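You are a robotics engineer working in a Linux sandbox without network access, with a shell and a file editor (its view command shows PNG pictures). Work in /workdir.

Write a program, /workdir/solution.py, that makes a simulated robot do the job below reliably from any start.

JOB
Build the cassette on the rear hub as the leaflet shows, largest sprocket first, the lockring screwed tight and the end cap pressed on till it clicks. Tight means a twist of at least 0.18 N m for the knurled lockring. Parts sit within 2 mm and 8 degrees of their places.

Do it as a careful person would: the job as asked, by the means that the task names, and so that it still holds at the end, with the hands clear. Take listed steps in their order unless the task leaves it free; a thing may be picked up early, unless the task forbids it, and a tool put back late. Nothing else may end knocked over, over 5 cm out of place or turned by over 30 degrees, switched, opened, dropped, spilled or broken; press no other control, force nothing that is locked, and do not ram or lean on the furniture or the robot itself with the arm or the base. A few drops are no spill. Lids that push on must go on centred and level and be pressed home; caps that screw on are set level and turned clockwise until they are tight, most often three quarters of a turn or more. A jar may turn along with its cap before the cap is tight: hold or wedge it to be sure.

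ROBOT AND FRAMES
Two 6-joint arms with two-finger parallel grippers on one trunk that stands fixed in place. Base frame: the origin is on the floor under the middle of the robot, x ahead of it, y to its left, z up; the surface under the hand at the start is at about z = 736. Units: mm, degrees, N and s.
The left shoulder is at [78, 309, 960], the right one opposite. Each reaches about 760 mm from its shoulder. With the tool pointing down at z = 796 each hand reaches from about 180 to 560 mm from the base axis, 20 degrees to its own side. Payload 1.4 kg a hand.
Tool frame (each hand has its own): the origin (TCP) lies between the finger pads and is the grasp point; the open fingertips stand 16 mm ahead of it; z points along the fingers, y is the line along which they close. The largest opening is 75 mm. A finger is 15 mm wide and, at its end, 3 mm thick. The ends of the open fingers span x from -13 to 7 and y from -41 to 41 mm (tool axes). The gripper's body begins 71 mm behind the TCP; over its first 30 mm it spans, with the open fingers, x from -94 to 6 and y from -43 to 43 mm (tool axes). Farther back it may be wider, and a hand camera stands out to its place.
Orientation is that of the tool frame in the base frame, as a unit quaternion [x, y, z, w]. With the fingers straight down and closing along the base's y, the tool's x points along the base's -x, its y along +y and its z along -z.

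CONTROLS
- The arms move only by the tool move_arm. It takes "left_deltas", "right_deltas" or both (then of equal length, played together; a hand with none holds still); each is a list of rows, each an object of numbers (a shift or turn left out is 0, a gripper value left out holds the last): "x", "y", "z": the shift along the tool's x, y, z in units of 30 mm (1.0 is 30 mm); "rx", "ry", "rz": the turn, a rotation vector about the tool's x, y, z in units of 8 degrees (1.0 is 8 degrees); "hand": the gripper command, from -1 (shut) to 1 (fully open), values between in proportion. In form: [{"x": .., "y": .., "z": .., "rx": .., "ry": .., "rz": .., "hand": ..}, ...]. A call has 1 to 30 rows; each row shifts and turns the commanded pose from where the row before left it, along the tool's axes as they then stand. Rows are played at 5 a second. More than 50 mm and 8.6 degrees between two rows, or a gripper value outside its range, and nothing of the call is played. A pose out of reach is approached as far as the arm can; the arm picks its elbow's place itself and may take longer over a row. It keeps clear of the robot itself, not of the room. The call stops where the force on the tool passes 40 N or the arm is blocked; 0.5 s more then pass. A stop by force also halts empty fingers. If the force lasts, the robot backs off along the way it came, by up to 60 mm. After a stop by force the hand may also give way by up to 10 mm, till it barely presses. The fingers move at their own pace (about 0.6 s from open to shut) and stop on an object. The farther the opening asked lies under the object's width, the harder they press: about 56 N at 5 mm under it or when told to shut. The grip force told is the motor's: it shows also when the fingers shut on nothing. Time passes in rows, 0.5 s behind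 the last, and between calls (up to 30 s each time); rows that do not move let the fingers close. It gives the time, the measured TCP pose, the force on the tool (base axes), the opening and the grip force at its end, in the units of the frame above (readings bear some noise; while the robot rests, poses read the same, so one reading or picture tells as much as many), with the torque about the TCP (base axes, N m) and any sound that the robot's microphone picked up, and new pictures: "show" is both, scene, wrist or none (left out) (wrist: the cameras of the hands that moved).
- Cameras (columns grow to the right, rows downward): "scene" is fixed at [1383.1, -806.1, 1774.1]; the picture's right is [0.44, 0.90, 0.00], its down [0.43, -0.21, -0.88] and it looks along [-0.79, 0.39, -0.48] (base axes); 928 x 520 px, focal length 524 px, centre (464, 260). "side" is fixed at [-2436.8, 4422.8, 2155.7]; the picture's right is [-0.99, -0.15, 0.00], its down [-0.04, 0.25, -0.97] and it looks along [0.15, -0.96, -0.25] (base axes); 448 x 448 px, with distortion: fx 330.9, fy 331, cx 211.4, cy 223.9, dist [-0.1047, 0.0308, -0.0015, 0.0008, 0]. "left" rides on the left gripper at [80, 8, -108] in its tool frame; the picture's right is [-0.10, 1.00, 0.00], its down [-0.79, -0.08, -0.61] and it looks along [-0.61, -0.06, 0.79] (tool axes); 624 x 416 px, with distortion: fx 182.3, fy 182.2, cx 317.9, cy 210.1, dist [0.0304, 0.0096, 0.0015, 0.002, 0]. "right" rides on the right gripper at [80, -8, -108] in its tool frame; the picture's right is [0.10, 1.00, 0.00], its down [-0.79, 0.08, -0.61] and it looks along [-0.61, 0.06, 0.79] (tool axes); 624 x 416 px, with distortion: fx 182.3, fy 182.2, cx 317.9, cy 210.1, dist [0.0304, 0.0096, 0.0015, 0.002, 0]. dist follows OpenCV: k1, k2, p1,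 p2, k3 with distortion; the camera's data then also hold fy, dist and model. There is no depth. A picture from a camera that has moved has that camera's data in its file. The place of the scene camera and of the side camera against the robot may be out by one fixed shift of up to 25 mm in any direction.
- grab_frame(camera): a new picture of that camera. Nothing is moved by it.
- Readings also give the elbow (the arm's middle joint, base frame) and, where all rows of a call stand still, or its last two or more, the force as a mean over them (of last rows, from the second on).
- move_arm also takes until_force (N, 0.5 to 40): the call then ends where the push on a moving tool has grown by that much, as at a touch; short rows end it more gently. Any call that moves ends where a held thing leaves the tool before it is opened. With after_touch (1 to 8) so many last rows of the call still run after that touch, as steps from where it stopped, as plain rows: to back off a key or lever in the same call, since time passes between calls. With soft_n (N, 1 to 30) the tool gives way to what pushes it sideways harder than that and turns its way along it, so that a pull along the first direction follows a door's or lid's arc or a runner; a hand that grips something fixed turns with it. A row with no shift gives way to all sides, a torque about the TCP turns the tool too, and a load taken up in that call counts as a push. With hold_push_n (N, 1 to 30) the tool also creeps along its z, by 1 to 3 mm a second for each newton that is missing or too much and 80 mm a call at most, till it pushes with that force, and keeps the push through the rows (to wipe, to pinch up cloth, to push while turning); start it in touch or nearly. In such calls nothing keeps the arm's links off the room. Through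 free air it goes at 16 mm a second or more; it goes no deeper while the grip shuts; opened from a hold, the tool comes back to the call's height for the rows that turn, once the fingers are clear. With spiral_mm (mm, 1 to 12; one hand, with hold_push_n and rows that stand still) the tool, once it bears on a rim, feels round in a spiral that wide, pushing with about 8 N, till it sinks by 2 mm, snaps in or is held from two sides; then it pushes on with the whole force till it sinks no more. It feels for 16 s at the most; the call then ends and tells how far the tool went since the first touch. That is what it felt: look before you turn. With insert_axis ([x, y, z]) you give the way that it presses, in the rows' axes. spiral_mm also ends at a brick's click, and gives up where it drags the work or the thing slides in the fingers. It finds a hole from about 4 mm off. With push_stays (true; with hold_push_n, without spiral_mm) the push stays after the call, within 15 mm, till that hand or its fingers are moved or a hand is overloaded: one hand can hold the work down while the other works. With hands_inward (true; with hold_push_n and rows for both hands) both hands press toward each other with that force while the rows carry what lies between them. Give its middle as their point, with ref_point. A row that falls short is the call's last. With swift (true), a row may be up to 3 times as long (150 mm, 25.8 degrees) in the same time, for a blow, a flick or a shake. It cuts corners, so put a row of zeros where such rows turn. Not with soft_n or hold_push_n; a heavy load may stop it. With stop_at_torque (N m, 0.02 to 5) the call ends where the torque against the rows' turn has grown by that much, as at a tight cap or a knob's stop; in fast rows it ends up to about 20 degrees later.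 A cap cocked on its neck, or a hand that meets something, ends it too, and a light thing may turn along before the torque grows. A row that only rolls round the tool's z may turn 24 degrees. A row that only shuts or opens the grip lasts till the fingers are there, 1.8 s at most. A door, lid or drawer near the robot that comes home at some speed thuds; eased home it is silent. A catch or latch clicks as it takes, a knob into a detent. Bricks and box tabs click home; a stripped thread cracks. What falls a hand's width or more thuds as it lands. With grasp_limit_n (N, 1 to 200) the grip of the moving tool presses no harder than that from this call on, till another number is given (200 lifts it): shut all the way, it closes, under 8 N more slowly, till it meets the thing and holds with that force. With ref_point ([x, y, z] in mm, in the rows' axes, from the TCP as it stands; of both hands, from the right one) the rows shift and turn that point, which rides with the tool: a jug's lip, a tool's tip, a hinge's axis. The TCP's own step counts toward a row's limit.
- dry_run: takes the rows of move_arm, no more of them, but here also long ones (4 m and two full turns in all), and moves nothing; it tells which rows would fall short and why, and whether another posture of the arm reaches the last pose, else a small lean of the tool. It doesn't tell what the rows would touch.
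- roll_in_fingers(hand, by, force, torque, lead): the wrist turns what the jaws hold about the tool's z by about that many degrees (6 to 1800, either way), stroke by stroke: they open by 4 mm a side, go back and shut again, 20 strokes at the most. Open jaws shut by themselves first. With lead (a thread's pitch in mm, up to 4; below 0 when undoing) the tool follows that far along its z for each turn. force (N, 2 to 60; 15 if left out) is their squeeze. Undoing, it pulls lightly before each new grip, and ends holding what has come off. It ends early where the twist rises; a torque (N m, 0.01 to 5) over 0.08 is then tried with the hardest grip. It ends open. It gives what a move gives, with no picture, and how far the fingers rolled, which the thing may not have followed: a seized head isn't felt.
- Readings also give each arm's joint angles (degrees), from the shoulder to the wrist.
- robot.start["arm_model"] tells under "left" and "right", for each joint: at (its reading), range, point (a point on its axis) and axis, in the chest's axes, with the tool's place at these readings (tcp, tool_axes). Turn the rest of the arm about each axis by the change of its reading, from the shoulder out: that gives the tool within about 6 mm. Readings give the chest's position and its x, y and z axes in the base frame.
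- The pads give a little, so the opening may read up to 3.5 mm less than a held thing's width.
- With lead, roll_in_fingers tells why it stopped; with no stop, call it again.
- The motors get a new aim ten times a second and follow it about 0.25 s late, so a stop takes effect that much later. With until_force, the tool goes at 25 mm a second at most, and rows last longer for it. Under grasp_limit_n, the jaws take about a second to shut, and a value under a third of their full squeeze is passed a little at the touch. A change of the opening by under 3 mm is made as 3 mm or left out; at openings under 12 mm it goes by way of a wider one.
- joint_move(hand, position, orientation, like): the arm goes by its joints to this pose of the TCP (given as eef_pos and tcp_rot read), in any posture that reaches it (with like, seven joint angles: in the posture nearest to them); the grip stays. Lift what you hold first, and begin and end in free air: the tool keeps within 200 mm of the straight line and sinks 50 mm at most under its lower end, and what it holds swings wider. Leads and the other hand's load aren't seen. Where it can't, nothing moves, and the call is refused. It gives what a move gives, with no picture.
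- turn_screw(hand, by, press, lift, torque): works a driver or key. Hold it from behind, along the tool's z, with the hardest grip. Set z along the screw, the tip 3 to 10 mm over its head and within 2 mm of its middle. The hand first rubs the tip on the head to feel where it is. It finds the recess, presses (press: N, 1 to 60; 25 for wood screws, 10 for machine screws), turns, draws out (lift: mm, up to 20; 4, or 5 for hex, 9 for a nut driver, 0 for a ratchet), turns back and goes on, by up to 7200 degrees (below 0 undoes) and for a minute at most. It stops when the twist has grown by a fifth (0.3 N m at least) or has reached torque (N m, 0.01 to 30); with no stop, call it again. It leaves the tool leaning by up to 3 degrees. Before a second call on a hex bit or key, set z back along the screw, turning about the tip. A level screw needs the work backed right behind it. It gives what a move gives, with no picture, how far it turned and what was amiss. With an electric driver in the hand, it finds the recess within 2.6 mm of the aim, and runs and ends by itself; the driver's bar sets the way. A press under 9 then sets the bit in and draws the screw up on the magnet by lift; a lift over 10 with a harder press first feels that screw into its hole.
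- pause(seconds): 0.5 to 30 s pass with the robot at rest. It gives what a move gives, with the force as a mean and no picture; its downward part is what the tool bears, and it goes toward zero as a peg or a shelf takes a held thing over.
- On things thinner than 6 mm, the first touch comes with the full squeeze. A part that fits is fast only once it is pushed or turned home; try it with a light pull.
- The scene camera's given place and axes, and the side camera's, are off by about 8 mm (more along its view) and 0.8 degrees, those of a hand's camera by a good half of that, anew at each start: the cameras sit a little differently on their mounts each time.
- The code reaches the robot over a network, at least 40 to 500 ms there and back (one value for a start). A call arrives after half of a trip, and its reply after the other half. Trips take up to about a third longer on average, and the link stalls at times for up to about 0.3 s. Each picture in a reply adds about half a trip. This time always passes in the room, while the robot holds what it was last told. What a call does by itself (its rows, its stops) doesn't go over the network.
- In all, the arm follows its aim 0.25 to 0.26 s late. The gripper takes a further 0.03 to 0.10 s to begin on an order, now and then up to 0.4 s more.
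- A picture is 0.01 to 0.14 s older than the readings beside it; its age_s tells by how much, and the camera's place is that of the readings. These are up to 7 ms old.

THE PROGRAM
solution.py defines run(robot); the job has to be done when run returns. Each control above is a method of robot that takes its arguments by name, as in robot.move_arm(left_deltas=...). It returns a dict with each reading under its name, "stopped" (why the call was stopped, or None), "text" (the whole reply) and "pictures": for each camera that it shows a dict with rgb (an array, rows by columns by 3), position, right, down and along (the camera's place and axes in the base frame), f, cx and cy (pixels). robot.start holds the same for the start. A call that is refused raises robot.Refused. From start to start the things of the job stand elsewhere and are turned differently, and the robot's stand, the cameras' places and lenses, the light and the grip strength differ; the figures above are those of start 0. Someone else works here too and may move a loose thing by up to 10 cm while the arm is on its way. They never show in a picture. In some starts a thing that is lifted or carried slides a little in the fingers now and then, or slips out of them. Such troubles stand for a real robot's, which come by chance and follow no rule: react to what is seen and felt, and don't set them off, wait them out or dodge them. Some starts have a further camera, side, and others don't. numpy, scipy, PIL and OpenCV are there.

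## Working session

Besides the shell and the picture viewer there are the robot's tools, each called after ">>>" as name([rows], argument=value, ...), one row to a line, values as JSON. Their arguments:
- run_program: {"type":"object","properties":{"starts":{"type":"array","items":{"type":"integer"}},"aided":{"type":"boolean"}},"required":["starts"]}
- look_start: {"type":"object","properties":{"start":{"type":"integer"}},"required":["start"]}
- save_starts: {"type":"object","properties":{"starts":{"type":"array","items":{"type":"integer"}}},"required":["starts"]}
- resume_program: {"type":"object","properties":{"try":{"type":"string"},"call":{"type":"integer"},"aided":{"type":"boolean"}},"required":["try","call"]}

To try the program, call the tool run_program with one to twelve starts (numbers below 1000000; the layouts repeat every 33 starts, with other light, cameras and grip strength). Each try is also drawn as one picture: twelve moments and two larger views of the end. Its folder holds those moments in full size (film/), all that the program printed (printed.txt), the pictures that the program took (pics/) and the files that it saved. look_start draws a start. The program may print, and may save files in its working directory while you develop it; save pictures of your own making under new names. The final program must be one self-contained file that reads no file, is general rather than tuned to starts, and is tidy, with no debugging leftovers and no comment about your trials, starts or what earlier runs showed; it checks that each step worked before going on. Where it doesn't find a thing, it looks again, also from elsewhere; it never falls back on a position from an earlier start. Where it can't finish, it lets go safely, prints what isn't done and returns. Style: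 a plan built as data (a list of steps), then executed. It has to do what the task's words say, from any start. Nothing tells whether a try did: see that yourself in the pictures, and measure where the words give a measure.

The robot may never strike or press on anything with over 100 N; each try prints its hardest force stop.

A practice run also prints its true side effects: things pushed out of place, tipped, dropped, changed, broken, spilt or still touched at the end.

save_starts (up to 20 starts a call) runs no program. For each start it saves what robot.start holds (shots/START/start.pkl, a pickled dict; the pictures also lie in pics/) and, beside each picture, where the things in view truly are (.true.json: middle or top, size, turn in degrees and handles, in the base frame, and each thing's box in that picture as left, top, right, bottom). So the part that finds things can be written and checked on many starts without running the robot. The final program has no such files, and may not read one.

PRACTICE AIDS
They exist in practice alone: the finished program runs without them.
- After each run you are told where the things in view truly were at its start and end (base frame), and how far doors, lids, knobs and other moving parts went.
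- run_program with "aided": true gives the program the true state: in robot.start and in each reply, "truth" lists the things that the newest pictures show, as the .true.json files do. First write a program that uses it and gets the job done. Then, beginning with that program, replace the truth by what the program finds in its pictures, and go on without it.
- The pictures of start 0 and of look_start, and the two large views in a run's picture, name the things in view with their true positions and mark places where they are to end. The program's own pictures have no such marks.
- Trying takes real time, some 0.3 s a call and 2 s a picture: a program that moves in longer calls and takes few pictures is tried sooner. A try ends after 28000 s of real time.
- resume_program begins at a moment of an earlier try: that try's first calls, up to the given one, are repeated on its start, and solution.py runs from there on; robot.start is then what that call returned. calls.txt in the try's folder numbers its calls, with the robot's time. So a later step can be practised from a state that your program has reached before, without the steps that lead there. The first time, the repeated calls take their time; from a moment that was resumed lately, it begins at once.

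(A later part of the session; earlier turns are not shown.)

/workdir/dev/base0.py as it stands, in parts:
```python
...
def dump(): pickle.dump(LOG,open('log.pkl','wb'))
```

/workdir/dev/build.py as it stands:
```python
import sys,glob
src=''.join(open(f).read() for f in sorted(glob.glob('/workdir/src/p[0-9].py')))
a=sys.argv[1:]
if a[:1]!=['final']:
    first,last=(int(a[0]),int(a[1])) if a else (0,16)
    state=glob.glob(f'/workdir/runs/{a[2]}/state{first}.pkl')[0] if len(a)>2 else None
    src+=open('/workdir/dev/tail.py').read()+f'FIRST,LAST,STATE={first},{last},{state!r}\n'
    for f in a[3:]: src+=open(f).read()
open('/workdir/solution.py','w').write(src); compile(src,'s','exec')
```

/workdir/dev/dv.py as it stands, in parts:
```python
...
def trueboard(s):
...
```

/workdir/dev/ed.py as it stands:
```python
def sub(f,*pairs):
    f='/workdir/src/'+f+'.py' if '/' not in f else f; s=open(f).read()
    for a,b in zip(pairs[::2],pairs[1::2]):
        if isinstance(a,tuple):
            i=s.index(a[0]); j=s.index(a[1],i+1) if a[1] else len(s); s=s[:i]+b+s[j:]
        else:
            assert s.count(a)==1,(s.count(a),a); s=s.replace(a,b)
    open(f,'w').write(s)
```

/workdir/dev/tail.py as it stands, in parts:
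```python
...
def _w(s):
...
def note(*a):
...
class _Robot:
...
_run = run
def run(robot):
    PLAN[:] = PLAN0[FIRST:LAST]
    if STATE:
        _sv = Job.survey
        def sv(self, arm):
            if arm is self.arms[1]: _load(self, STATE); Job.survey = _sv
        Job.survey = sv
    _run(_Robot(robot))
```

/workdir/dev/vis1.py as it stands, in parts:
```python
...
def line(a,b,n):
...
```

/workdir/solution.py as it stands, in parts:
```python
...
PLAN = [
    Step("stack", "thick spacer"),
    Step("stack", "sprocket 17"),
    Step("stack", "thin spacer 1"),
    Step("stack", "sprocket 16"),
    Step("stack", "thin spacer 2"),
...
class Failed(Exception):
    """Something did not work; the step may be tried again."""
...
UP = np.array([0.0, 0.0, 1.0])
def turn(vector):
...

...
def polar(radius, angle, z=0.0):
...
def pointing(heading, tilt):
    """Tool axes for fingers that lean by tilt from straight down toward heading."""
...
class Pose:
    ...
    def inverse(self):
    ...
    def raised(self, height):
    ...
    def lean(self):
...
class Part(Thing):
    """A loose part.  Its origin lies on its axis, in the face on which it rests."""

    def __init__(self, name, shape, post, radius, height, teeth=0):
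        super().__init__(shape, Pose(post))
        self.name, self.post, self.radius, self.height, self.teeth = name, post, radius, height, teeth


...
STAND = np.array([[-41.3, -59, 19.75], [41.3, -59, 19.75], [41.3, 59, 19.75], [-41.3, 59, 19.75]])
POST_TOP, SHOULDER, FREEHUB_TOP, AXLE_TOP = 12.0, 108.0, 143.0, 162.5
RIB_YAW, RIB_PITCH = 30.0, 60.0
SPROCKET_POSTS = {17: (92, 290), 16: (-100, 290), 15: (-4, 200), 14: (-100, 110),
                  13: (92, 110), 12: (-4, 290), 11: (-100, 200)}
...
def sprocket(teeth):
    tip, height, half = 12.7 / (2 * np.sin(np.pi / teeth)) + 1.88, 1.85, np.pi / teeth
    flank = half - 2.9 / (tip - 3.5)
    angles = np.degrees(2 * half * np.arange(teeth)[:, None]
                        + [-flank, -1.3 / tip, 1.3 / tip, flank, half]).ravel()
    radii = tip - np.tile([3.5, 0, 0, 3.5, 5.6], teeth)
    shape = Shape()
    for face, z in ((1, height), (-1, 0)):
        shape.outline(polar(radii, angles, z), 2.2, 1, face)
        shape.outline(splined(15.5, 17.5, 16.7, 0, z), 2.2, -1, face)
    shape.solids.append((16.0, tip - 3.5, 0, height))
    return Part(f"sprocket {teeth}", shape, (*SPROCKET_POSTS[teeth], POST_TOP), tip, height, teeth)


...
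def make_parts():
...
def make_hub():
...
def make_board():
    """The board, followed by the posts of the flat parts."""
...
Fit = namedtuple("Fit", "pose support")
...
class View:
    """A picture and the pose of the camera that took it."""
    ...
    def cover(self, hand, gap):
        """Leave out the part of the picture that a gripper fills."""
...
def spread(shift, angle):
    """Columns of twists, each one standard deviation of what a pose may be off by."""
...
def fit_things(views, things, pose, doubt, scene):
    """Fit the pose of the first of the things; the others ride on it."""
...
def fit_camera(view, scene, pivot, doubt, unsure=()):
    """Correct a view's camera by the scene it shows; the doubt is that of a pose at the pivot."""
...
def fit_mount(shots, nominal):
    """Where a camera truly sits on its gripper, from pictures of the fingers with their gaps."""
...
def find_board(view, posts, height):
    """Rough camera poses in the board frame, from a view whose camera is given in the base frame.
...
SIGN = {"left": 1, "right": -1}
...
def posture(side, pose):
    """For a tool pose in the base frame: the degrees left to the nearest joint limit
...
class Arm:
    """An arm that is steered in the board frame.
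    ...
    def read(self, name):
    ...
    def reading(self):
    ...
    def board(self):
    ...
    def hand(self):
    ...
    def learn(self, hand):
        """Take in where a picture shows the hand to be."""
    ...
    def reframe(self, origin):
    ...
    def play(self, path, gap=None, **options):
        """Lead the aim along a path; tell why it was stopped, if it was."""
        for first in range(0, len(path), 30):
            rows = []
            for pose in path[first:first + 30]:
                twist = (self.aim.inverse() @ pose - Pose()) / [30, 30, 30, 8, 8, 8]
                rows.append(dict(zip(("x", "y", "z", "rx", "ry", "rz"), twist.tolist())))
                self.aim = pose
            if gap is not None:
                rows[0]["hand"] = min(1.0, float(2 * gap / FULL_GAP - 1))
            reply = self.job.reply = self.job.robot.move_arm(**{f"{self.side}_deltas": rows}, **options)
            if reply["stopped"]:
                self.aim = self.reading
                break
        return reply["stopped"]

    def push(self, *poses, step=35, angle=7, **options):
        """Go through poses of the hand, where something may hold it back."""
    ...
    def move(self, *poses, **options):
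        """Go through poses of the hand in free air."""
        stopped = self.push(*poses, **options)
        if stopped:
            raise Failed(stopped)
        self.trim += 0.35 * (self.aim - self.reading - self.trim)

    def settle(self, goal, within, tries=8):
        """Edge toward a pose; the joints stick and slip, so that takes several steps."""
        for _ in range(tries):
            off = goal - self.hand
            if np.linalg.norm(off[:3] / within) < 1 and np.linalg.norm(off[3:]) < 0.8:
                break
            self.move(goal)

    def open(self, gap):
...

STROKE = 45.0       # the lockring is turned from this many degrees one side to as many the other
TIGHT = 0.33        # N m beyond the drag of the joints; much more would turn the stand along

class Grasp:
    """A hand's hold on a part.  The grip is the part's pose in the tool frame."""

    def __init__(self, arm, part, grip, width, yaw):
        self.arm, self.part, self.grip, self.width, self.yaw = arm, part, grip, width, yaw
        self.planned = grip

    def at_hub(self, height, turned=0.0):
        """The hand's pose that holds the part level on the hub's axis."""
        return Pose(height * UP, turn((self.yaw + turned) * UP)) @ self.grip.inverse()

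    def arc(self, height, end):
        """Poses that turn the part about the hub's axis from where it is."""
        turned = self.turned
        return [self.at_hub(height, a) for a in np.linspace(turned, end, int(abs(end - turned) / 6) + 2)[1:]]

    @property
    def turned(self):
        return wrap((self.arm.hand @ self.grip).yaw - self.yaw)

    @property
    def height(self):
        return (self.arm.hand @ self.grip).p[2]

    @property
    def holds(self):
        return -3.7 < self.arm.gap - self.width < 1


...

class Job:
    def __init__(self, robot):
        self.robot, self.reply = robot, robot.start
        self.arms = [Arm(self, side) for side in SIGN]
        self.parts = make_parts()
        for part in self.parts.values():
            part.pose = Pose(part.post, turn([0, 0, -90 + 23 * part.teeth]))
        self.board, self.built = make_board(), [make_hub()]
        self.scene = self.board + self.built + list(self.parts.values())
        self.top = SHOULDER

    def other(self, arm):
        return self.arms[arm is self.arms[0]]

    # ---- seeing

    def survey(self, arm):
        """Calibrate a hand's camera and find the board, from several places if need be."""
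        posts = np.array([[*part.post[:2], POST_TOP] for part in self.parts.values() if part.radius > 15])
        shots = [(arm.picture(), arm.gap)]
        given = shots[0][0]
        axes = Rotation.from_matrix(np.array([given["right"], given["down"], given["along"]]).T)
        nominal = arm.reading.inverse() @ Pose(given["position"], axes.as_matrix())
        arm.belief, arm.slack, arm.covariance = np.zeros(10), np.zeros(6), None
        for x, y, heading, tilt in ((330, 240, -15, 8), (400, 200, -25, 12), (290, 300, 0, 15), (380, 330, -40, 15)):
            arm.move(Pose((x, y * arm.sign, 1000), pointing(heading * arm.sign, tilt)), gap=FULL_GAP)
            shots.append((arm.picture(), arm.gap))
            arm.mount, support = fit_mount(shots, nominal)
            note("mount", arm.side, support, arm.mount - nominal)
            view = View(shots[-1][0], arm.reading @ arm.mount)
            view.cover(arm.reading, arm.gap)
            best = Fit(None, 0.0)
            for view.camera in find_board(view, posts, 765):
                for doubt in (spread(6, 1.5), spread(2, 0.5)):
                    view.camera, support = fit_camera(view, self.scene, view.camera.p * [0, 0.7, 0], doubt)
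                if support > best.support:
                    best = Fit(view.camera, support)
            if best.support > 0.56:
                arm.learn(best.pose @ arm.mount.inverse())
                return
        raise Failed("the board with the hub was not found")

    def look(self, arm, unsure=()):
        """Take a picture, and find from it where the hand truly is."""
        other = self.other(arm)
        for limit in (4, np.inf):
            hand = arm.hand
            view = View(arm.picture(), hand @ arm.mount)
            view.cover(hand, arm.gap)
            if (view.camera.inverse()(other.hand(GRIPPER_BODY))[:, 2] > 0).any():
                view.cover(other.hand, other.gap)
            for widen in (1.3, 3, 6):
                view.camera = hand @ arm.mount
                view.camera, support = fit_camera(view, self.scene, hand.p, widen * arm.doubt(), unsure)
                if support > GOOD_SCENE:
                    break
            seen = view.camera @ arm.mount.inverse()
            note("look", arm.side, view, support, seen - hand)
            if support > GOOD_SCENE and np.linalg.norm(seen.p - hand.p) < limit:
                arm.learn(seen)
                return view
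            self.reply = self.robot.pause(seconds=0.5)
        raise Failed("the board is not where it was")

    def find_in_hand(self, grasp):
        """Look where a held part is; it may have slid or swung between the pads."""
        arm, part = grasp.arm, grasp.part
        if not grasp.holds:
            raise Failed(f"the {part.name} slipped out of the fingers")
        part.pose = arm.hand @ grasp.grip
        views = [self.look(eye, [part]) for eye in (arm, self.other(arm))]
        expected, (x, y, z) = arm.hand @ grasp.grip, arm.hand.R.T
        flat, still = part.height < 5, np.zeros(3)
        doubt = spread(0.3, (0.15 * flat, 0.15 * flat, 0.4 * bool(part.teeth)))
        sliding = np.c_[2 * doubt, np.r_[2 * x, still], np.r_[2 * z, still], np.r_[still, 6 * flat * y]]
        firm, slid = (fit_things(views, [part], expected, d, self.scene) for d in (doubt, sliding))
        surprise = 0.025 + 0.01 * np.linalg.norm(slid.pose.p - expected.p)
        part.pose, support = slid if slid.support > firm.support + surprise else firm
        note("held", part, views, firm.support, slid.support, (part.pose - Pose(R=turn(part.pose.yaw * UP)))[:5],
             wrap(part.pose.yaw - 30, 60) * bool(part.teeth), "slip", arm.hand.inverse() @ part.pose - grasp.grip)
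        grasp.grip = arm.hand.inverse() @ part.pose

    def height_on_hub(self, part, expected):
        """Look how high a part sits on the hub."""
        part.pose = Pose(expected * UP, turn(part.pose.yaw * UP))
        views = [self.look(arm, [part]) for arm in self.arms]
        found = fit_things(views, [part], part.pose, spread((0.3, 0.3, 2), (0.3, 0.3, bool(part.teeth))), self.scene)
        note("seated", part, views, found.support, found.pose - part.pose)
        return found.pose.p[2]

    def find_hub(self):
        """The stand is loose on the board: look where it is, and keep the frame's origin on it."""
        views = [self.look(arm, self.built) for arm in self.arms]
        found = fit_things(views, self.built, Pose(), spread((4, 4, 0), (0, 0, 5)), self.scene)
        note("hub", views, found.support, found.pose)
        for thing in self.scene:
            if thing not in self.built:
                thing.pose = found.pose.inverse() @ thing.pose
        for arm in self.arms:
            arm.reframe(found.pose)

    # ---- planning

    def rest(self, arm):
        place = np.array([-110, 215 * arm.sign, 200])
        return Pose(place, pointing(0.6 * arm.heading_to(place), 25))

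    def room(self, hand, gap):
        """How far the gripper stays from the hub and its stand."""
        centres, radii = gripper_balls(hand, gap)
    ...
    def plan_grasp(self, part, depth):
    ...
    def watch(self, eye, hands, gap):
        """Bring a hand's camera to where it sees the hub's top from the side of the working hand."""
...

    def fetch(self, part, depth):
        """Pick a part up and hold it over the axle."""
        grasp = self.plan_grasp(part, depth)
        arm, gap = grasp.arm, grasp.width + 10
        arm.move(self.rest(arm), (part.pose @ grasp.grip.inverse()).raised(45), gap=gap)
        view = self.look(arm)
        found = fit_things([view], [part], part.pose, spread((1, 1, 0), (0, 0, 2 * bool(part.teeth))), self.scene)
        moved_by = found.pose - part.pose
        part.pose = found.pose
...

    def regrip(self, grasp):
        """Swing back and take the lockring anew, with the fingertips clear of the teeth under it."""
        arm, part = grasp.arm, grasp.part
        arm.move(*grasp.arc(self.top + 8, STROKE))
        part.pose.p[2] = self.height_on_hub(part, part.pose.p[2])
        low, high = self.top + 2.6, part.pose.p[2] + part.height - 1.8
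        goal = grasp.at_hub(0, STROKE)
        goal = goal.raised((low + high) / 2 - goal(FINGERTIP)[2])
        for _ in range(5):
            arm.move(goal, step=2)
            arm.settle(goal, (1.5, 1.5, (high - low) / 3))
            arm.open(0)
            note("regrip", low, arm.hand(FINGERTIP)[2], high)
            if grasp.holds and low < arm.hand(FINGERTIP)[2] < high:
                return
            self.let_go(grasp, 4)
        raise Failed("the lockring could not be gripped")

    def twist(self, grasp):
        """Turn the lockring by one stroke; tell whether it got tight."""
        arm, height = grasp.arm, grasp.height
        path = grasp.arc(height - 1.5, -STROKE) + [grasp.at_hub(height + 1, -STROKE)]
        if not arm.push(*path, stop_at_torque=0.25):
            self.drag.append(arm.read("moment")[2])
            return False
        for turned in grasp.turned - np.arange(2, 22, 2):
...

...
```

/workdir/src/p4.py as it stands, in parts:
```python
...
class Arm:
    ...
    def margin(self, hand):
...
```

View /workdir/runs/015_start1/film.png

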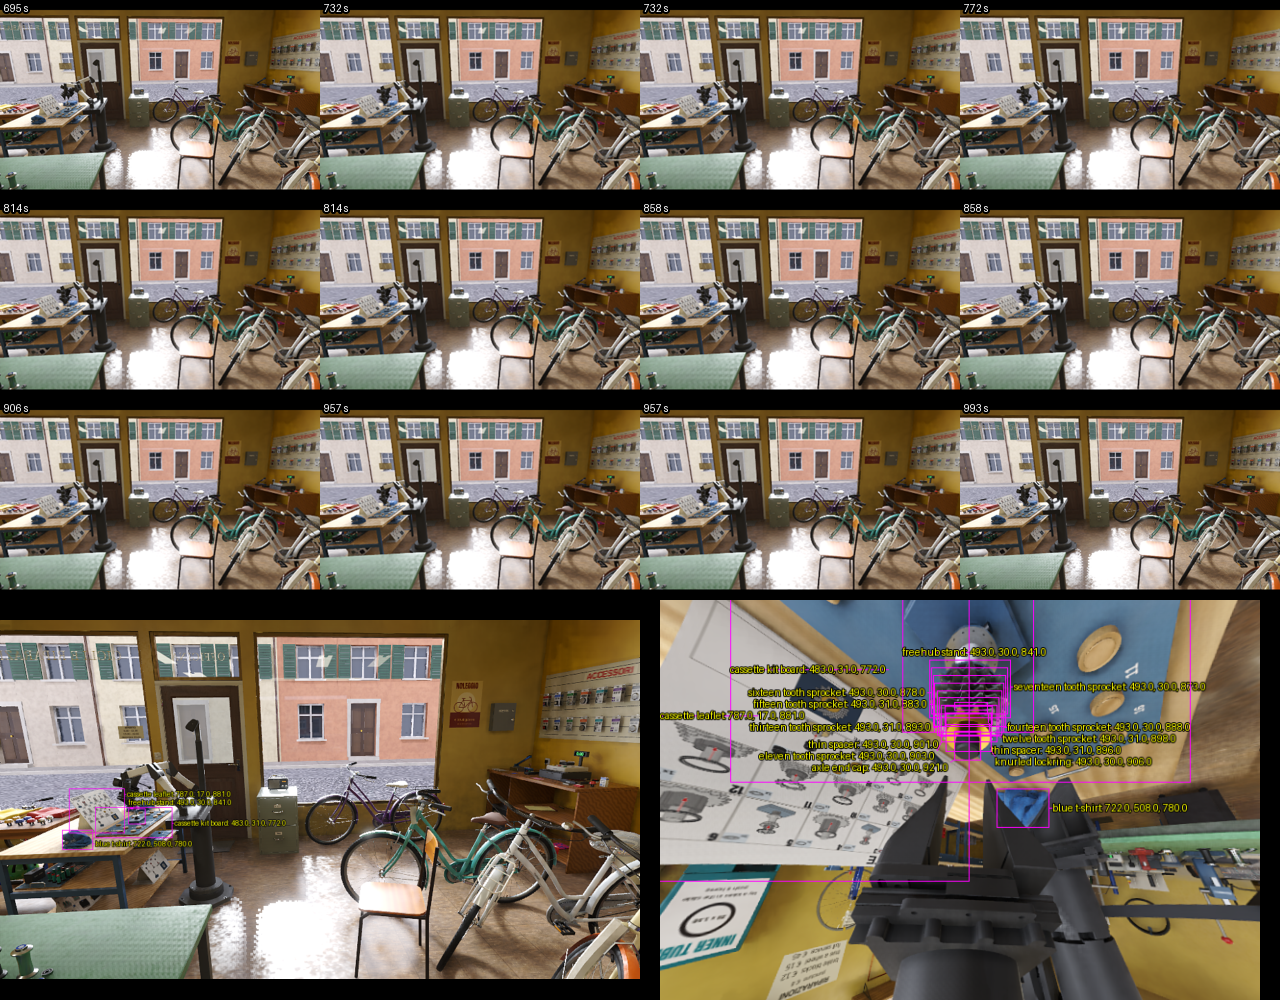

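```bash
cd /workdir/dev && cat > x_id2.py <<'E'

def run(robot):
    rng=np.random.default_rng(1);job=Job(robot);D=[];A=job.arms
    def go(paths,gap=None):
        k={}
        for a,path in zip(A,paths):
            rows=[]
            for pose in path:
                rows.append(dict(zip(("x","y","z","rx","ry","rz"),((a.aim.inverse()@pose-Pose())/[30,30,30,8,8,8]).tolist())));a.aim=pose
            if gap is not None: rows[0]['hand']=gap
            k[a.side+'_deltas']=rows
        job.reply=robot.move_arm(**k)
    homes=[Pose((520,140,950),pointing(-20,30)),Pose((540,-230,850),pointing(10,25))]
    go([[a.aim+(h-a.aim)*s for s in np.sin(np.linspace(.1,1.57,16))] for a,h in zip(A,homes)])
    for i in range(10):
        go([[h+a.trim] for a,h in zip(A,homes)])
        for a in A: a.trim+=(a.aim-a.reading-a.trim)/(i+2)
    for kind,gain,kicks,dith in (('A',.35,[0],0),('B',.06,[0],0),('C',.06,[1,0],0),('D',.06,[2.5,0],0),('E',.06,[0,0,0,0],1),('F',.06,[0],0)):
        for trial in range(9):
            goals=[h+np.r_[rng.normal(0,1,3),0,0,0] for h in homes]
            go([[(g+a.trim).raised(z) for z in(5,10)] for a,g in zip(A,goals)])
            go([[(g+a.trim).raised(z) for z in(6.6,3.3,0)] for a,g in zip(A,goals)])
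            E=[[a.reading-g for a,g in zip(A,goals)]];extra=[np.zeros(6),np.zeros(6)]
            for it in range(5):
                for a in A: a.trim+=gain*(a.aim-a.reading-a.trim)
                if kind=='F': extra=[.5*x+.4*(g-a.reading) for x,a,g in zip(extra,A,goals)]
                go([[g+(a.trim+x+k*(g-a.reading)+dith*d*posture(a.side,g)[1]@[.3,-.3,.5,-.4,.3,.3]) for k,d in zip(kicks,(1,-.6,.3,0))] for a,g,x in zip(A,goals,extra)])
                E.append([a.reading-g for a,g in zip(A,goals)])
            go([[a.aim]*4 for a in A],gap=[0,-.3][trial%2])
            E.append([a.reading-g for a,g in zip(A,goals)])
            D.append((kind,np.array(E),[a.trim.copy() for a in A]))
    _pk.dump(D,open('id.pkl','wb'))
E
python build.py 0 16 && cat x_id2.py >> ../solution.py
```

```text
(no output)
```

>>> run_program(starts=[1,3,12])

```text
start 1: the program ran to its end; ended at 467 s after 443 calls; force stops 0; side effects: none; picture: runs/016_start1/film.png
truly, at the start (base frame, mm): thick spacer middle [464.0, -163.0, 774.0], turned -96.0 degrees; seventeen tooth sprocket middle [612.0, 310.0, 773.0], turned -65.0 degrees; thin spacer middle [377.0, -74.0, 774.0], turned -96.0 degrees; sixteen tooth sprocket middle [421.0, 328.0, 773.0], turned -88.0 degrees; thin spacer middle [370.0, -154.0, 774.0], turned -96.0 degrees; fifteen tooth sprocket middle [508.0, 230.0, 773.0], turned -111.0 degrees; thin spacer middle [362.0, -234.0, 774.0], turned -96.0 degrees; fourteen tooth sprocket middle [404.0, 149.0, 773.0], turned -134.0 degrees; thin spacer middle [456.0, -243.0, 774.0], turned -96.0 degrees; thirteen tooth sprocket middle [595.0, 131.0, 773.0], turned -157.0 degrees; thin spacer middle [551.0, -252.0, 774.0], turned -96.0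 degrees; twelve tooth sprocket middle [517.0, 319.0, 773.0], turned -180.0 degrees; thin spacer middle [559.0, -172.0, 774.0], turned -96.0 degrees; eleven tooth sprocket middle [412.0, 239.0, 773.0], turned 157.0 degrees; knurled lockring middle [472.0, -83.0, 775.0], turned -6.0 degrees; axle end cap middle [566.0, -92.0, 775.0], turned -6.0 degrees
truly, at the end (base frame, mm): thick spacer middle [464.0, -163.0, 774.0], turned -96.0 degrees; seventeen tooth sprocket middle [612.0, 310.0, 773.0], turned -65.0 degrees; thin spacer middle [377.0, -74.0, 774.0], turned -96.0 degrees; sixteen tooth sprocket middle [421.0, 328.0, 773.0], turned -88.0 degrees; thin spacer middle [370.0, -154.0, 774.0], turned -96.0 degrees; fifteen tooth sprocket middle [508.0, 230.0, 773.0], turned -111.0 degrees; thin spacer middle [362.0, -234.0, 774.0], turned -96.0 degrees; fourteen tooth sprocket middle [404.0, 149.0, 773.0], turned -134.0 degrees; thin spacer middle [456.0, -243.0, 774.0], turned -96.0 degrees; thirteen tooth sprocket middle [595.0, 131.0, 773.0], turned -157.0 degrees; thin spacer middle [551.0, -252.0, 774.0], turned -96.0 degrees; twelve tooth sprocket middle [517.0, 319.0, 773.0], turned -180.0 degrees; thin spacer middle [559.0, -172.0, 774.0], turned -96.0 degrees; eleven tooth sprocket middle [412.0, 239.0, 773.0], turned 157.0 degrees; knurled lockring middle [472.0, -83.0, 775.0], turned -6.0 degrees; axle end cap middle [566.0, -92.0, 775.0], turned -6.0 degrees

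start 3: the program ran to its end; ended at 520 s after 443 calls; force stops 0; side effects: none; picture: runs/016_start3/film.png
truly, at the start (base frame, mm): thick spacer middle [453.0, -67.0, 762.0], turned -83.0 degrees; seventeen tooth sprocket middle [500.0, 426.0, 761.0], turned -52.0 degrees; thin spacer middle [350.0, 1.0, 762.0], turned -83.0 degrees; sixteen tooth sprocket middle [309.0, 404.0, 761.0], turned -75.0 degrees; thin spacer middle [359.0, -78.0, 762.0], turned -83.0 degrees; fifteen tooth sprocket middle [414.0, 326.0, 761.0], turned -98.0 degrees; thin spacer middle [368.0, -158.0, 762.0], turned -83.0 degrees; fourteen tooth sprocket middle [329.0, 226.0, 761.0], turned -121.0 degrees; thin spacer middle [463.0, -147.0, 762.0], turned -83.0 degrees; thirteen tooth sprocket middle [520.0, 247.0, 761.0], turned -144.0 degrees; thin spacer middle [557.0, -136.0, 762.0], turned -83.0 degrees; twelve tooth sprocket middle [404.0, 415.0, 761.0], turned -167.0 degrees; thin spacer middle [548.0, -56.0, 762.0], turned -83.0 degrees; eleven tooth sprocket middle [319.0, 315.0, 761.0], turned 170.0 degrees; knurled lockring middle [444.0, 12.0, 763.0], turned 7.0 degrees; axle end cap middle [539.0, 23.0, 763.0], turned 7.0 degrees
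truly, at the end (base frame, mm): thick spacer middle [453.0, -67.0, 762.0], turned -83.0 degrees; seventeen tooth sprocket middle [500.0, 426.0, 761.0], turned -52.0 degrees; thin spacer middle [350.0, 1.0, 762.0], turned -83.0 degrees; sixteen tooth sprocket middle [309.0, 404.0, 761.0], turned -75.0 degrees; thin spacer middle [359.0, -78.0, 762.0], turned -83.0 degrees; fifteen tooth sprocket middle [414.0, 326.0, 761.0], turned -98.0 degrees; thin spacer middle [368.0, -158.0, 762.0], turned -83.0 degrees; fourteen tooth sprocket middle [329.0, 226.0, 761.0], turned -121.0 degrees; thin spacer middle [463.0, -147.0, 762.0], turned -83.0 degrees; thirteen tooth sprocket middle [520.0, 247.0, 761.0], turned -144.0 degrees; thin spacer middle [557.0, -136.0, 762.0], turned -83.0 degrees; twelve tooth sprocket middle [404.0, 415.0, 761.0], turned -167.0 degrees; thin spacer middle [548.0, -56.0, 762.0], turned -83.0 degrees; eleven tooth sprocket middle [319.0, 315.0, 761.0], turned 170.0 degrees; knurled lockring middle [444.0, 12.0, 763.0], turned 7.0 degrees; axle end cap middle [539.0, 23.0, 763.0], turned 7.0 degrees

start 12: the program ran to its end; ended at 585 s after 443 calls; force stops 0; side effects: none; picture: runs/016_start12/film.png
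truly, at the start (base frame, mm): thick spacer middle [444.0, -43.0, 767.0], turned -85.0 degrees; seventeen tooth sprocket middle [501.0, 450.0, 766.0], turned -54.0 degrees; thin spacer middle [342.0, 28.0, 767.0], turned -85.0 degrees; sixteen tooth sprocket middle [310.0, 432.0, 766.0], turned -77.0 degrees; thin spacer middle [349.0, -51.0, 767.0], turned -85.0 degrees; fifteen tooth sprocket middle [414.0, 351.0, 766.0], turned -100.0 degrees; thin spacer middle [357.0, -131.0, 767.0], turned -85.0 degrees; fourteen tooth sprocket middle [326.0, 253.0, 766.0], turned -123.0 degrees; thin spacer middle [451.0, -122.0, 767.0], turned -85.0 degrees; thirteen tooth sprocket middle [518.0, 270.0, 766.0], turned -146.0 degrees; thin spacer middle [546.0, -114.0, 767.0], turned -85.0 degrees; twelve tooth sprocket middle [406.0, 441.0, 766.0], turned -169.0 degrees; thin spacer middle [538.0, -34.0, 767.0], turned -85.0 degrees; eleven tooth sprocket middle [318.0, 343.0, 766.0], turned 168.0 degrees; knurled lockring middle [437.0, 37.0, 768.0], turned 5.0 degrees; axle end cap middle [531.0, 46.0, 768.0], turned 5.0 degrees
truly, at the end (base frame, mm): thick spacer middle [444.0, -43.0, 767.0], turned -85.0 degrees; seventeen tooth sprocket middle [501.0, 450.0, 766.0], turned -54.0 degrees; thin spacer middle [342.0, 28.0, 767.0], turned -85.0 degrees; sixteen tooth sprocket middle [310.0, 432.0, 766.0], turned -77.0 degrees; thin spacer middle [349.0, -51.0, 767.0], turned -85.0 degrees; fifteen tooth sprocket middle [414.0, 351.0, 766.0], turned -100.0 degrees; thin spacer middle [357.0, -131.0, 767.0], turned -85.0 degrees; fourteen tooth sprocket middle [326.0, 253.0, 766.0], turned -123.0 degrees; thin spacer middle [451.0, -122.0, 767.0], turned -85.0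 degrees; thirteen tooth sprocket middle [518.0, 270.0, 766.0], turned -146.0 degrees; thin spacer middle [546.0, -114.0, 767.0], turned -85.0 degrees; twelve tooth sprocket middle [406.0, 441.0, 766.0], turned -169.0 degrees; thin spacer middle [538.0, -34.0, 767.0], turned -85.0 degrees; eleven tooth sprocket middle [318.0, 343.0, 766.0], turned 168.0 degrees; knurled lockring middle [437.0, 37.0, 768.0], turned 5.0 degrees; axle end cap middle [531.0, 46.0, 768.0], turned 5.0 degrees
```

```bash
cd /workdir/dev && cat > t9.py <<'E'
import pickle,numpy as np,glob
np.set_printoptions(precision=2,suppress=True,linewidth=200,floatmode='fixed',sign=' ')
DD=[pickle.load(open(f,'rb')) for f in sorted(glob.glob('../runs/016_*/id.pkl'))]
for kind in 'ABCDEF':
    E=np.array([[d[1] for d in D if d[0]==kind] for D in DD])[...,:3]  # run,trial,iter,arm,3
    n=np.linalg.norm(E,axis=-1)
    dr=np.linalg.norm(E[:,:,-1]-E[:,:,-2],axis=-1)
    print(kind,'rms by iter',np.sqrt((n**2).mean((0,1,3))),'xyz',np.sqrt((E[:,:,2:]**2).mean((0,1,2,3))),'P(xy<.45) %.2f'%(np.linalg.norm(E[:,:,1:6,:,:2],axis=-1)<.45).any(2).mean(),'P(<.6) %.2f'%(n[:,:,1:6]<.6).any(2).mean(),'max %.1f'%n.max(),'drift %.2f %.2f'%(np.sqrt((dr**2).mean()),dr.max()))
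    print('     per arm',np.sqrt((n[:,:,2:]**2).mean((1,2))).ravel())
for D in DD: print(np.array([d[2] for d in D[17::18]])[...,:3].reshape(3,-1).ravel())
E
python t9.py
```

```text
A rms by iter [ 1.74  1.31  1.18  1.17  1.22  1.17  1.39] xyz [ 0.68  0.42  0.93] P(xy<.45) 0.80 P(<.6) 0.52 max 3.7 drift 1.45 3.24
     per arm [ 1.11  1.45  1.12  1.03  1.22  1.39]
B rms by iter [ 1.39  1.25  1.21  1.28  1.17  1.17  1.64] xyz [ 0.63  0.51  1.02] P(xy<.45) 0.54 P(<.6) 0.35 max 3.4 drift 1.25 2.78
     per arm [ 1.24  1.17  1.59  1.10  1.40  1.29]
C rms by iter [ 1.28  1.27  1.19  1.07  1.20  1.09  1.25] xyz [ 0.60  0.42  0.90] P(xy<.45) 0.83 P(<.6) 0.54 max 3.1 drift 1.01 2.62
     per arm [ 1.15  1.23  0.99  1.25  1.11  1.22]
D rms by iter [ 1.46  1.43  1.31  1.35  1.16  1.09  1.13] xyz [ 0.71  0.44  0.88] P(xy<.45) 0.69 P(<.6) 0.48 max 3.2 drift 1.16 2.71
     per arm [ 1.29  1.36  1.16  1.01  1.28  1.13]
E rms by iter [ 1.71  1.44  1.42  1.39  1.29  1.37  1.43] xyz [ 0.76  0.81  0.82] P(xy<.45) 0.37 P(<.6) 0.31 max 3.9 drift 1.23 2.78
     per arm [ 1.50  1.52  1.42  1.29  1.20  1.32]
F rms by iter [ 1.44  1.16  1.30  0.98  0.92  1.08  1.42] xyz [ 0.61  0.43  0.88] P(xy<.45) 0.69 P(<.6) 0.48 max 3.5 drift 1.20 3.69
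     per arm [ 1.29  1.10  0.86  1.28  1.23  1.10]
[ 3.05 -0.16  0.65 -0.55  0.08 -0.67  3.37 -0.10  0.52 -1.58  0.65  0.14  6.99 -1.60  0.02  0.06  4.17  0.49]
[ 2.38 -0.45  1.06 -0.35 -0.35  0.22  2.84 -0.06  0.48 -1.50 -0.95  2.28  6.17 -1.71  0.52 -1.37  2.77  2.75]
[ 1.38 -0.94  2.33 -0.31 -0.45 -1.13  2.85 -1.73  2.52 -1.15  0.12  0.94  6.78 -2.59  2.37 -0.21  3.75  0.43]
```

```bash
cd /workdir/dev && cat > e4.py <<'E'
from ed import sub
sub('p2',
'''    def __init__(self, name, shape, post, radius, height, teeth=0):
        super().__init__(shape, Pose(post))
        self.name, self.post, self.radius, self.height, self.teeth = name, post, radius, height, teeth
''','''    def __init__(self, name, shape, post, radius, height, teeth=0, yaw=0):
        super().__init__(shape, Pose(post, turn(yaw * UP)))
        self.name, self.radius, self.height, self.teeth = name, radius, height, teeth
''',
'''    return Part(f"sprocket {teeth}", shape, (*SPROCKET_POSTS[teeth], POST_TOP), tip, height, teeth)''',
'''    post = (*SPROCKET_POSTS[teeth], POST_TOP)
    return Part(f"sprocket {teeth}", shape, post, tip, height, teeth, yaw=23 * teeth - 90)''',
'POST_TOP, SHOULDER, FREEHUB_TOP, AXLE_TOP = 12.0, 108.0, 143.0, 162.5','POST_TOP, SHOULDER, FREEHUB_TOP, CAP_SEAT, AXLE_TOP = 12.0, 108.0, 143.0, 153.0, 162.5')
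sub('p4',
'''            if reply["stopped"]:
                self.aim''','''            self.job.heard += [line for line in reply["text"].splitlines() if line.startswith("heard")]
            if reply["stopped"]:
                self.aim''',
'self.trim += 0.35 *','self.trim += 0.3 *',
'def settle(self, goal, within, tries=8)','def settle(self, goal, within, tries=5)')
sub('p5',
('STROKE = ','class Grasp'),
'''TRIES = 5
GOOD_PART = 0.5
STROKE = 45.0       # the lockring is turned from this many degrees one side to as many the other
TIGHT = 0.35        # N m beyond the drag of the joints; much more would turn the stand along


''',
('class Job','    def look(self'),
'''class Job:
    def __init__(self, robot):
        self.robot, self.reply, self.heard = robot, robot.start, []
        self.arms = [Arm(self, side) for side in SIGN]
        self.parts, self.board, self.built = make_parts(), make_board(), [make_hub()]
        self.scene = self.board + self.built + list(self.parts.values())
        self.top, self.carried = SHOULDER, None

    def other(self, arm):
        return self.arms[arm is self.arms[0]]

    # ---- seeing

    def survey(self, arm):
        """Find the board, from several places if need be.  The first survey calibrates the camera."""
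        posts = np.array([post.pose.p + POST_TOP * UP for post in self.board[1:]])
        shots = [] if arm.mount else [(arm.picture(), arm.gap)]
        arm.belief, arm.slack, arm.covariance = np.zeros(10), np.zeros(6), None
        for x, y, heading, tilt in ((330, 240, -15, 8), (400, 200, -25, 12), (290, 300, 0, 15), (380, 330, -40, 15)):
            arm.move(Pose((x, y * arm.sign, 1000), pointing(heading * arm.sign, tilt)))
            picture = arm.picture()
            if shots:
                shots.append((picture, arm.gap))
                axes = Rotation.from_matrix(np.array([picture[name] for name in ("right", "down", "along")]).T)
                nominal = arm.reading.inverse() @ Pose(picture["position"], axes.as_matrix())
                arm.mount, support = fit_mount(shots, nominal)
                note("mount", arm.side, support, arm.mount - nominal)
            view = View(picture, arm.reading @ arm.mount)
            view.cover(arm.reading, arm.gap)
            best = Fit(None, 0.0)
            for view.camera in find_board(view, posts, 765):
                for doubt in (spread(6, 1.5), spread(2, 0.5)):
                    view.camera, support = fit_camera(view, self.scene, view.camera.p * [0, 0.7, 0], doubt, self.built)
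                if support > best.support:
                    best = Fit(view.camera, support)
            note("survey", arm.side, view, best.support)
            if best.support > 0.56:
                arm.learn(best.pose @ arm.mount.inverse())
                arm.move(self.rest(arm))
                return
        raise Failed("the board was not found")

''',
'def find_in_hand(self, grasp):','def find_in_hand(self, grasp, widen=1.0):',
'doubt = spread(0.3, (0.15 * flat','doubt = widen * spread(0.3, (0.15 * flat',
'''found.pose - part.pose)
        return found.pose.p[2]
''','''found.pose - part.pose)
        if found.support < 0.4:
            raise Failed(f"the {part.name} is not to be seen on the hub")
        return found.pose.p[2]
''',
('        note("hub"','    # ---- planning'),
'''        note("hub", views, found.support, found.pose)
        if np.linalg.norm(found.pose - Pose()) > 2:
            for thing in self.scene:
                if thing not in self.built:
                    thing.pose = found.pose.inverse() @ thing.pose
            for arm in self.arms:
                arm.reframe(found.pose)

''',
('    def fetch(self','    def regrip'),
'''    def pick_up(self, part, depth):
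        grasp = self.plan_grasp(part, depth)
        arm, gap = grasp.arm, grasp.width + 10
        arm.move(self.rest(arm), (part.pose @ grasp.grip.inverse()).raised(45), gap=gap)
        view = self.look(arm)
        found = fit_things([view], [part], part.pose, spread((1, 1, 0), (0, 0, 2 * bool(part.teeth))), self.scene)
        note("onpost", part, [view], found.support, found.pose - part.pose)
        if found.support < GOOD_PART:
            raise Failed(f"the {part.name} is not where it was")
        part.pose = found.pose
        pick = part.pose @ grasp.grip.inverse()
        arm.move(pick.raised(depth + 6), step=15)
        self.look(arm)
        arm.settle(pick.raised(depth + 6), (0.7, 0.7, 1.5), 3)
        for _ in range(4):
            arm.move(pick, step=4)
            arm.settle(pick, 0.9)
            arm.open(0)
            self.look(arm)
            off = arm.hand.p - pick.p
            note("closed", arm.gap, grasp.width, arm.read("grip_force"), arm.hand - pick)
            if grasp.holds and np.linalg.norm(off) < 1 + depth / 4:
                grasp.grip = arm.hand.inverse() @ part.pose
                grasp.grip.p[1] = grasp.planned.p[1]
                self.carried = grasp
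                arm.move(pick.raised(8), pick.raised(45))
                return
            arm.open(gap)
        raise Failed(f"the {part.name} could not be gripped")

    def fetch(self, part, depth):
        """Bring a part over the axle, with the fingertips that deep under the line of the grip."""
        if not self.carried:
            self.pick_up(part, depth)
        grasp = self.carried
        over = grasp.at_hub(AXLE_TOP + 24)
        self.watch(self.other(grasp.arm), [over, over.raised(-35), over.raised(-70)], grasp.width + 10)
        grasp.arm.move(self.rest(grasp.arm), over)
        self.find_in_hand(grasp, widen=2.5)
        return grasp

    def start_on_shaft(self, grasp, mouth, low):
        """Try to get a held part onto the shaft that it meets at the height mouth."""
        arm, part = grasp.arm, grasp.part
        arm.move(grasp.at_hub(mouth + 4), step=15)
        for _ in range(4):
            arm.settle(grasp.at_hub(mouth + 3), (0.5, 0.5, 2))
            self.find_in_hand(grasp)
            if np.hypot(*part.pose.p[:2]) < 0.8 and abs(grasp.turned) < 1:
                break
        middle = grasp.at_hub(low - 0.5)
        circle = [middle + np.r_[polar(1.2, a), 0, 0, 2 * np.sin(np.radians(1.5 * a))] for a in range(0, 720, 60)]
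        for path in ([], circle, circle):
            arm.push(*path, middle, step=1.5)
            self.find_in_hand(grasp)
            if grasp.height < max(mouth - 2, low + 0.6) and np.hypot(*part.pose.p[:2]) < 1.2:
                return True
        return False

    def thread(self, grasp, mouth, release):
        """Put a held part on the shaft, and bring it down to the height release."""
        yaw, low = grasp.yaw, max(release, mouth - 4)
        for offset in (0, 0, 3, -3, 6, -6):
            grasp.yaw = yaw + offset
            if self.start_on_shaft(grasp, mouth, low):
                if release < low:
                    grasp.arm.push(grasp.at_hub(release), step=4, until_force=15)
                return
        grasp.yaw = yaw
        raise Failed(f"the {grasp.part.name} does not go on")

    def let_go(self, grasp, rise):
        grasp.arm.open(grasp.width + 10)
        self.carried = None
        grasp.arm.move(grasp.arm.hand.raised(rise))

''',
('    def twist(self',None),
'''    def twist(self, grasp, drag):
        """Turn the lockring by one stroke; tell whether it got tight.  Free strokes add to drag."""
        arm, height = grasp.arm, grasp.height
        path = grasp.arc(height - 1.5, -STROKE) + [grasp.at_hub(height + 1, -STROKE)]
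        if not arm.push(*path, stop_at_torque=0.25):
            drag.append(arm.read("moment")[2])
            return False
        twists = []
        for turned in grasp.turned - np.arange(3, 19, 3):
            arm.push(grasp.at_hub(height + 1, turned))
            twists.append(arm.read("moment")[2] - np.median(drag))
            if sum(twist > TIGHT for twist in twists) == 2:
                break
        note("twists", twists, np.median(drag))
        return sorted(twists)[-2] > 0.7 * TIGHT

    # ---- the steps of the plan

    def stack(self, part):
        depth = np.clip(FREEHUB_TOP - self.top + part.height / 2 - 2.5, 3.5, 7)
        grasp = self.fetch(part, depth)
        self.thread(grasp, FREEHUB_TOP, self.top + max(0, depth - part.height / 2 - 3 * bool(part.teeth)))
        self.let_go(grasp, AXLE_TOP + 22 - grasp.height)
        if self.height_on_hub(part, self.top) > self.top + 1.5:
            raise Failed(f"the {part.name} did not go all the way down")
        self.built.append(part)
        self.top += part.height
        grasp.arm.move(self.rest(grasp.arm))

    def screw_on(self, part):
        grasp = self.fetch(part, 3.5)
        self.thread(grasp, AXLE_TOP + 5, self.top + 4)
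        self.let_go(grasp, 4)
        part.pose = Pose((self.top + 4) * UP)
        self.built.append(part)
        grasp.grip, drag = grasp.planned, [0.1]
        sweep = [grasp.at_hub(self.top + 4, share * STROKE) for share in (0, -1, -0.5, 0.5, 1)]
        self.watch(self.other(grasp.arm), sweep, grasp.width + 10)
        for _ in range(25):
            self.regrip(grasp)
            tight = self.twist(grasp, drag)
            grasp.arm.open(grasp.width + 10)
            if tight:
                break
        grasp.arm.move(grasp.arm.hand.raised(35), self.rest(grasp.arm))
        self.find_hub()
        if self.height_on_hub(part, self.top) > self.top + 1.7 or not tight:
            raise Failed("the lockring is not tight on the sprockets")

    def press_on(self, part):
        grasp = self.fetch(part, 6)
        arm, lean, self.heard = grasp.arm, np.zeros(6), []
        self.thread(grasp, AXLE_TOP, CAP_SEAT + 2)
        for depth in range(3, 60, 4):
            goal = grasp.at_hub(CAP_SEAT - depth)
            stopped = arm.push(goal + lean, step=2)
            lean[3:] += 0.4 * (goal - arm.hand)[3:]
            clicked = any("snap" in sound or "click" in sound for sound in self.heard)
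            if clicked or stopped or arm.read("ft_force")[2] > 34:
                break
        arm.push(grasp.at_hub(CAP_SEAT), step=6)
        self.let_go(grasp, 30)
        if self.height_on_hub(part, CAP_SEAT) > CAP_SEAT + 2 or not clicked:
            raise Failed("the end cap did not click home")
        self.built.append(part)
        arm.move(self.rest(arm))


def run(robot):
    job = Job(robot)
    for arm in job.arms:
        job.survey(arm)
    job.find_hub()
    for step in PLAN:
        getattr(job, step.action)(job.parts[step.part])
''')
sub('p5','''        shots = [] if arm.mount else [(arm.picture(), arm.gap)]
''','''        picture = arm.picture()
        axes = Rotation.from_matrix(np.array([picture[name] for name in ("right", "down", "along")]).T)
        nominal = arm.reading.inverse() @ Pose(picture["position"], axes.as_matrix())
        shots = [] if arm.mount else [(picture, arm.gap)]
''','''                axes = Rotation.from_matrix(np.array([picture[name] for name in ("right", "down", "along")]).T)
                nominal = arm.reading.inverse() @ Pose(picture["position"], axes.as_matrix())
                arm.mount''','                arm.mount')
sub('/workdir/dev/tail.py',"    _run(_Robot(robot))","    try: _run(_Robot(robot))\n    except Exception as e: _w('!!! %r' % e + ('' if isinstance(e, Failed) else _tb.format_exc()))")
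E
python e4.py && python build.py 0 16 && python -m pyflakes ../solution.py 2>&1 | head; cat pl.py | head -30
```

```text
python3.13: No module named pyflakes
import sys
from kin import *
ims=[]
for d in sys.argv[1:]:
    rec=pickle.load(open(f'../runs/{d}/rec.pkl','rb')); dx=1800/len(rec)
    im=np.full((450,1810,3),255,np.uint8); cols=[(0,0,255),(0,160,0),(255,0,0)]
    E=np.array([r[2]-r[1] for r in rec])
    for k in range(-3,4): cv2.line(im,(0,225+k*60),(1810,225+k*60),(200,200,200) if k else (0,0,0))
    for j in range(3): cv2.polylines(im,[np.c_[np.arange(len(E))*dx,225-E[:,j]*60].astype(np.int32)],False,cols[j],1,cv2.LINE_AA)
    for i,r in enumerate(rec):
        if i==0 or r[0]!=rec[i-1][0]:
            cv2.line(im,(int(i*dx),0),(int(i*dx),450),(150,150,150)); cv2.putText(im,r[0],(int(i*dx)+2,14),0,.45,(0,0,0))
            m=np.array([x[0]==r[0] for x in rec]); print(r[0],E[m].mean(0),E[m].std(0),round(rec[i+1][3]-r[3],1),set(x[4] for x in rec if x[0]==r[0]))
    ims.append(im)
cv2.imwrite('../v/a.png',np.vstack(ims))
```

```bash
cd /workdir/dev && cat > tplan.py <<'E'
from dv import *
class R: pass
log=[]
def note(*a): log.append(a)
Arm.move=lambda self,*p,**k: None
for s in range(33):
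    r=R();r.start=pickle.load(open(f'/workdir/shots/{s}/start.pkl','rb'));job=Job(r);b=trueboard(s)
    for a in job.arms: a.belief[:4]=*b.p,b.yaw
    out=[]
    for st in PLAN:
        part=job.parts[st.part];log.clear()
        try:
            g=job.plan_grasp(part,5);over=g.at_hub(AXLE_TOP+24)
            job.watch(job.other(g.arm),[over,over.raised(-35),over.raised(-70)],g.width+10)
            out.append('%d/%s'%(log[0][4],log[-1][2][1]//10 if log[-1][2] else 'X'))
            if st.part=='lockring':
                sw=[g.at_hub(147,a) for a in(0,-45,-22,22,45)];job.watch(job.other(g.arm),sw,49)
                out[-1]+='(m%d %s)'%(min(g.arm.margin(p.raised(5)) for p in sw+[g.at_hub(147,-63)]),log[-1][2])
        except Failed as e: out.append('FAIL')
    t=[int(o.split('/')[0]) for o in out if o!='FAIL']
    print(s,max(t),sum('X' in o for o in out),'FAIL' in out,out[14],end=' | ')
E
OMP_NUM_THREADS=1 python tplan.py; python build.py 0 2
```

```text
Traceback (most recent call last):
  File "/workdir/dev/tplan.py", line 14, in <module>
    job.watch(job.other(g.arm),[over,over.raised(-35),over.raised(-70)],g.width+10)
    ~~~~~~~~~^^^^^^^^^^^^^^^^^^^^^^^^^^^^^^^^^^^^^^^^^^^^^^^^^^^^^^^^^^^^^^^^^^^^^^
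  File "/workdir/src/p5.py", line 206, in watch
    pose = Pose(camera - axes @ eye.mount.p, axes)
                                ^^^^^^^^^^^
AttributeError: 'NoneType' object has no attribute 'p'
```

>>> run_program(starts=[46], aided=true)

```text
start 46: the program ran to its end; ended at 74 s after 74 calls; force stops 0; side effects: none; picture: runs/017_start46/film.png
truly, at the start (base frame, mm): thick spacer middle [477.0, -301.0, 764.0], turned -95.0 degrees; seventeen tooth sprocket middle [621.0, 174.0, 762.0], turned -64.0 degrees; thin spacer middle [389.0, -213.0, 763.0], turned -95.0 degrees; sixteen tooth sprocket middle [430.0, 190.0, 762.0], turned -87.0 degrees; thin spacer middle [383.0, -292.0, 763.0], turned -95.0 degrees; fifteen tooth sprocket middle [518.0, 92.0, 762.0], turned -110.0 degrees; thin spacer middle [376.0, -372.0, 763.0], turned -95.0 degrees; fourteen tooth sprocket middle [414.0, 11.0, 762.0], turned -133.0 degrees; thin spacer middle [470.0, -380.0, 763.0], turned -95.0 degrees; thirteen tooth sprocket middle [605.0, -6.0, 762.0], turned -156.0 degrees; thin spacer middle [565.0, -389.0, 763.0], turned -95.0 degrees; twelve tooth sprocket middle [525.0, 182.0, 762.0], turned -179.0 degrees; thin spacer middle [572.0, -309.0, 763.0], turned -95.0 degrees; eleven tooth sprocket middle [422.0, 101.0, 762.0], turned 158.0 degrees; knurled lockring middle [484.0, -221.0, 764.0], turned -5.0 degrees
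truly, at the end (base frame, mm): thick spacer middle [504.0, -108.0, 860.0], turned -67.0 degrees; seventeen tooth sprocket middle [493.0, 158.0, 760.0], turned -64.0 degrees; thin spacer middle [389.0, -213.0, 763.0], turned -95.0 degrees; sixteen tooth sprocket middle [430.0, 190.0, 762.0], turned -87.0 degrees; fifteen tooth sprocket middle [511.0, 97.0, 762.0], turned -119.0 degrees; fourteen tooth sprocket middle [414.0, 11.0, 762.0], turned -133.0 degrees; thirteen tooth sprocket middle [605.0, -6.0, 762.0], turned -156.0 degrees; thin spacer middle [565.0, -389.0, 763.0], turned -95.0 degrees; twelve tooth sprocket middle [525.0, 182.0, 762.0], turned -179.0 degrees; thin spacer middle [572.0, -309.0, 763.0], turned -95.0 degrees; eleven tooth sprocket middle [422.0, 101.0, 762.0], turned 158.0 degrees; knurled lockring middle [484.0, -221.0, 764.0], turned -5.0 degrees; axle end cap middle [579.0, -229.0, 764.0], turned -5.0 degrees; freehub stand middle [504.0, -107.0, 831.0], turned -95.0 degrees; cassette kit board middle [494.0, -107.0, 761.0], turned -95.0 degrees; cassette leaflet middle [794.0, -184.0, 870.0], turned -107.0 degrees
```

```bash
cd /workdir && grep -v "^   c\|^look" runs/017*/log.txt | cut -c1-150; tail -1 runs/017*/calls.txt | cut -c1-100
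```

```text
mount left 0.78 [-0.3 -1.9 3.1 0.3 -0.0 -0.2]
survey left #1 0.67
mount right 0.79 [4.0 -0.1 -8.3 -0.3 0.3 0.3]
survey right #3 0.71
hub (#5,#6) 0.67 [ 0.5  -0.28  0.    0.    0.   -0.53]
== step 0 thick spacer after call 12 cpu 2
grasp thick spacer right tilt 20 headings 0.00 28.09
onpost thick spacer (#7) 0.77 [0.3 0.1 0.0 0.0 0.0 0.0]
closed 39.90 41.00 58.40 [0.2 0.6 0.2 0.2 -0.1 -0.0]
watch 239.14 (60,240,42,40)
held thick spacer (#10,#11) 0.72 0.72 [-0.4 1.0 186.7 -0.8 0.1] -0.00 slip [0.3 -0.0 -0.2 -0.1 0.1 0.0]
held thick spacer (#12,#13) 0.72 0.72 [-1.2 0.4 144.6 -0.1 0.0] -0.00 slip [0.3 -0.2 -0.5 -0.1 -0.0 0.0]
held thick spacer (#14,#15) 0.69 0.69 [0.1 1.1 146.5 0.1 0.0] -0.00 slip [-0.1 0.1 0.3 -0.0 0.1 0.0]
held thick spacer (#16,#17) 0.70 0.70 [-0.4 0.9 146.0 0.1 0.2] -0.00 slip [-0.1 0.1 0.1 0.0 0.0 -0.0]
held thick spacer (#18,#19) 0.71 0.70 [0.0 0.2 146.1 0.1 0.2] -0.00 slip [0.0 -0.1 -0.0 0.0 0.0 -0.0]
held thick spacer (#20,#21) 0.68 0.68 [-0.2 -1.1 140.2 0.3 0.1] -0.00 slip [0.3 -0.6 -0.6 -0.1 -0.1 0.0]
seated thick spacer (#22,#23) 0.68 [0.4 0.0 -0.7 -0.5 0.0 0.0]
== step 1 sprocket 17 after call 59 cpu 4
grasp sprocket 17 left tilt 40 headings -6.06 -37.06
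onpost sprocket 17 (#25) 0.64 [0.1 -0.0 0.0 0.0 0.0 -0.0]
closed 70.20 72.56 57.80 [-0.5 -0.3 0.2 -0.2 -0.1 -0.1]
watch 219.62 (80,210,42,10)
!! Failed('stopped in row 6 (left hand): the held thing left the tool; the commanded pose is now the measured one')
!!! Failed('stopped in row 6 (left hand): the held thing left the tool; the commanded pose is now the measured one')
74 74.1 s move_arm
```

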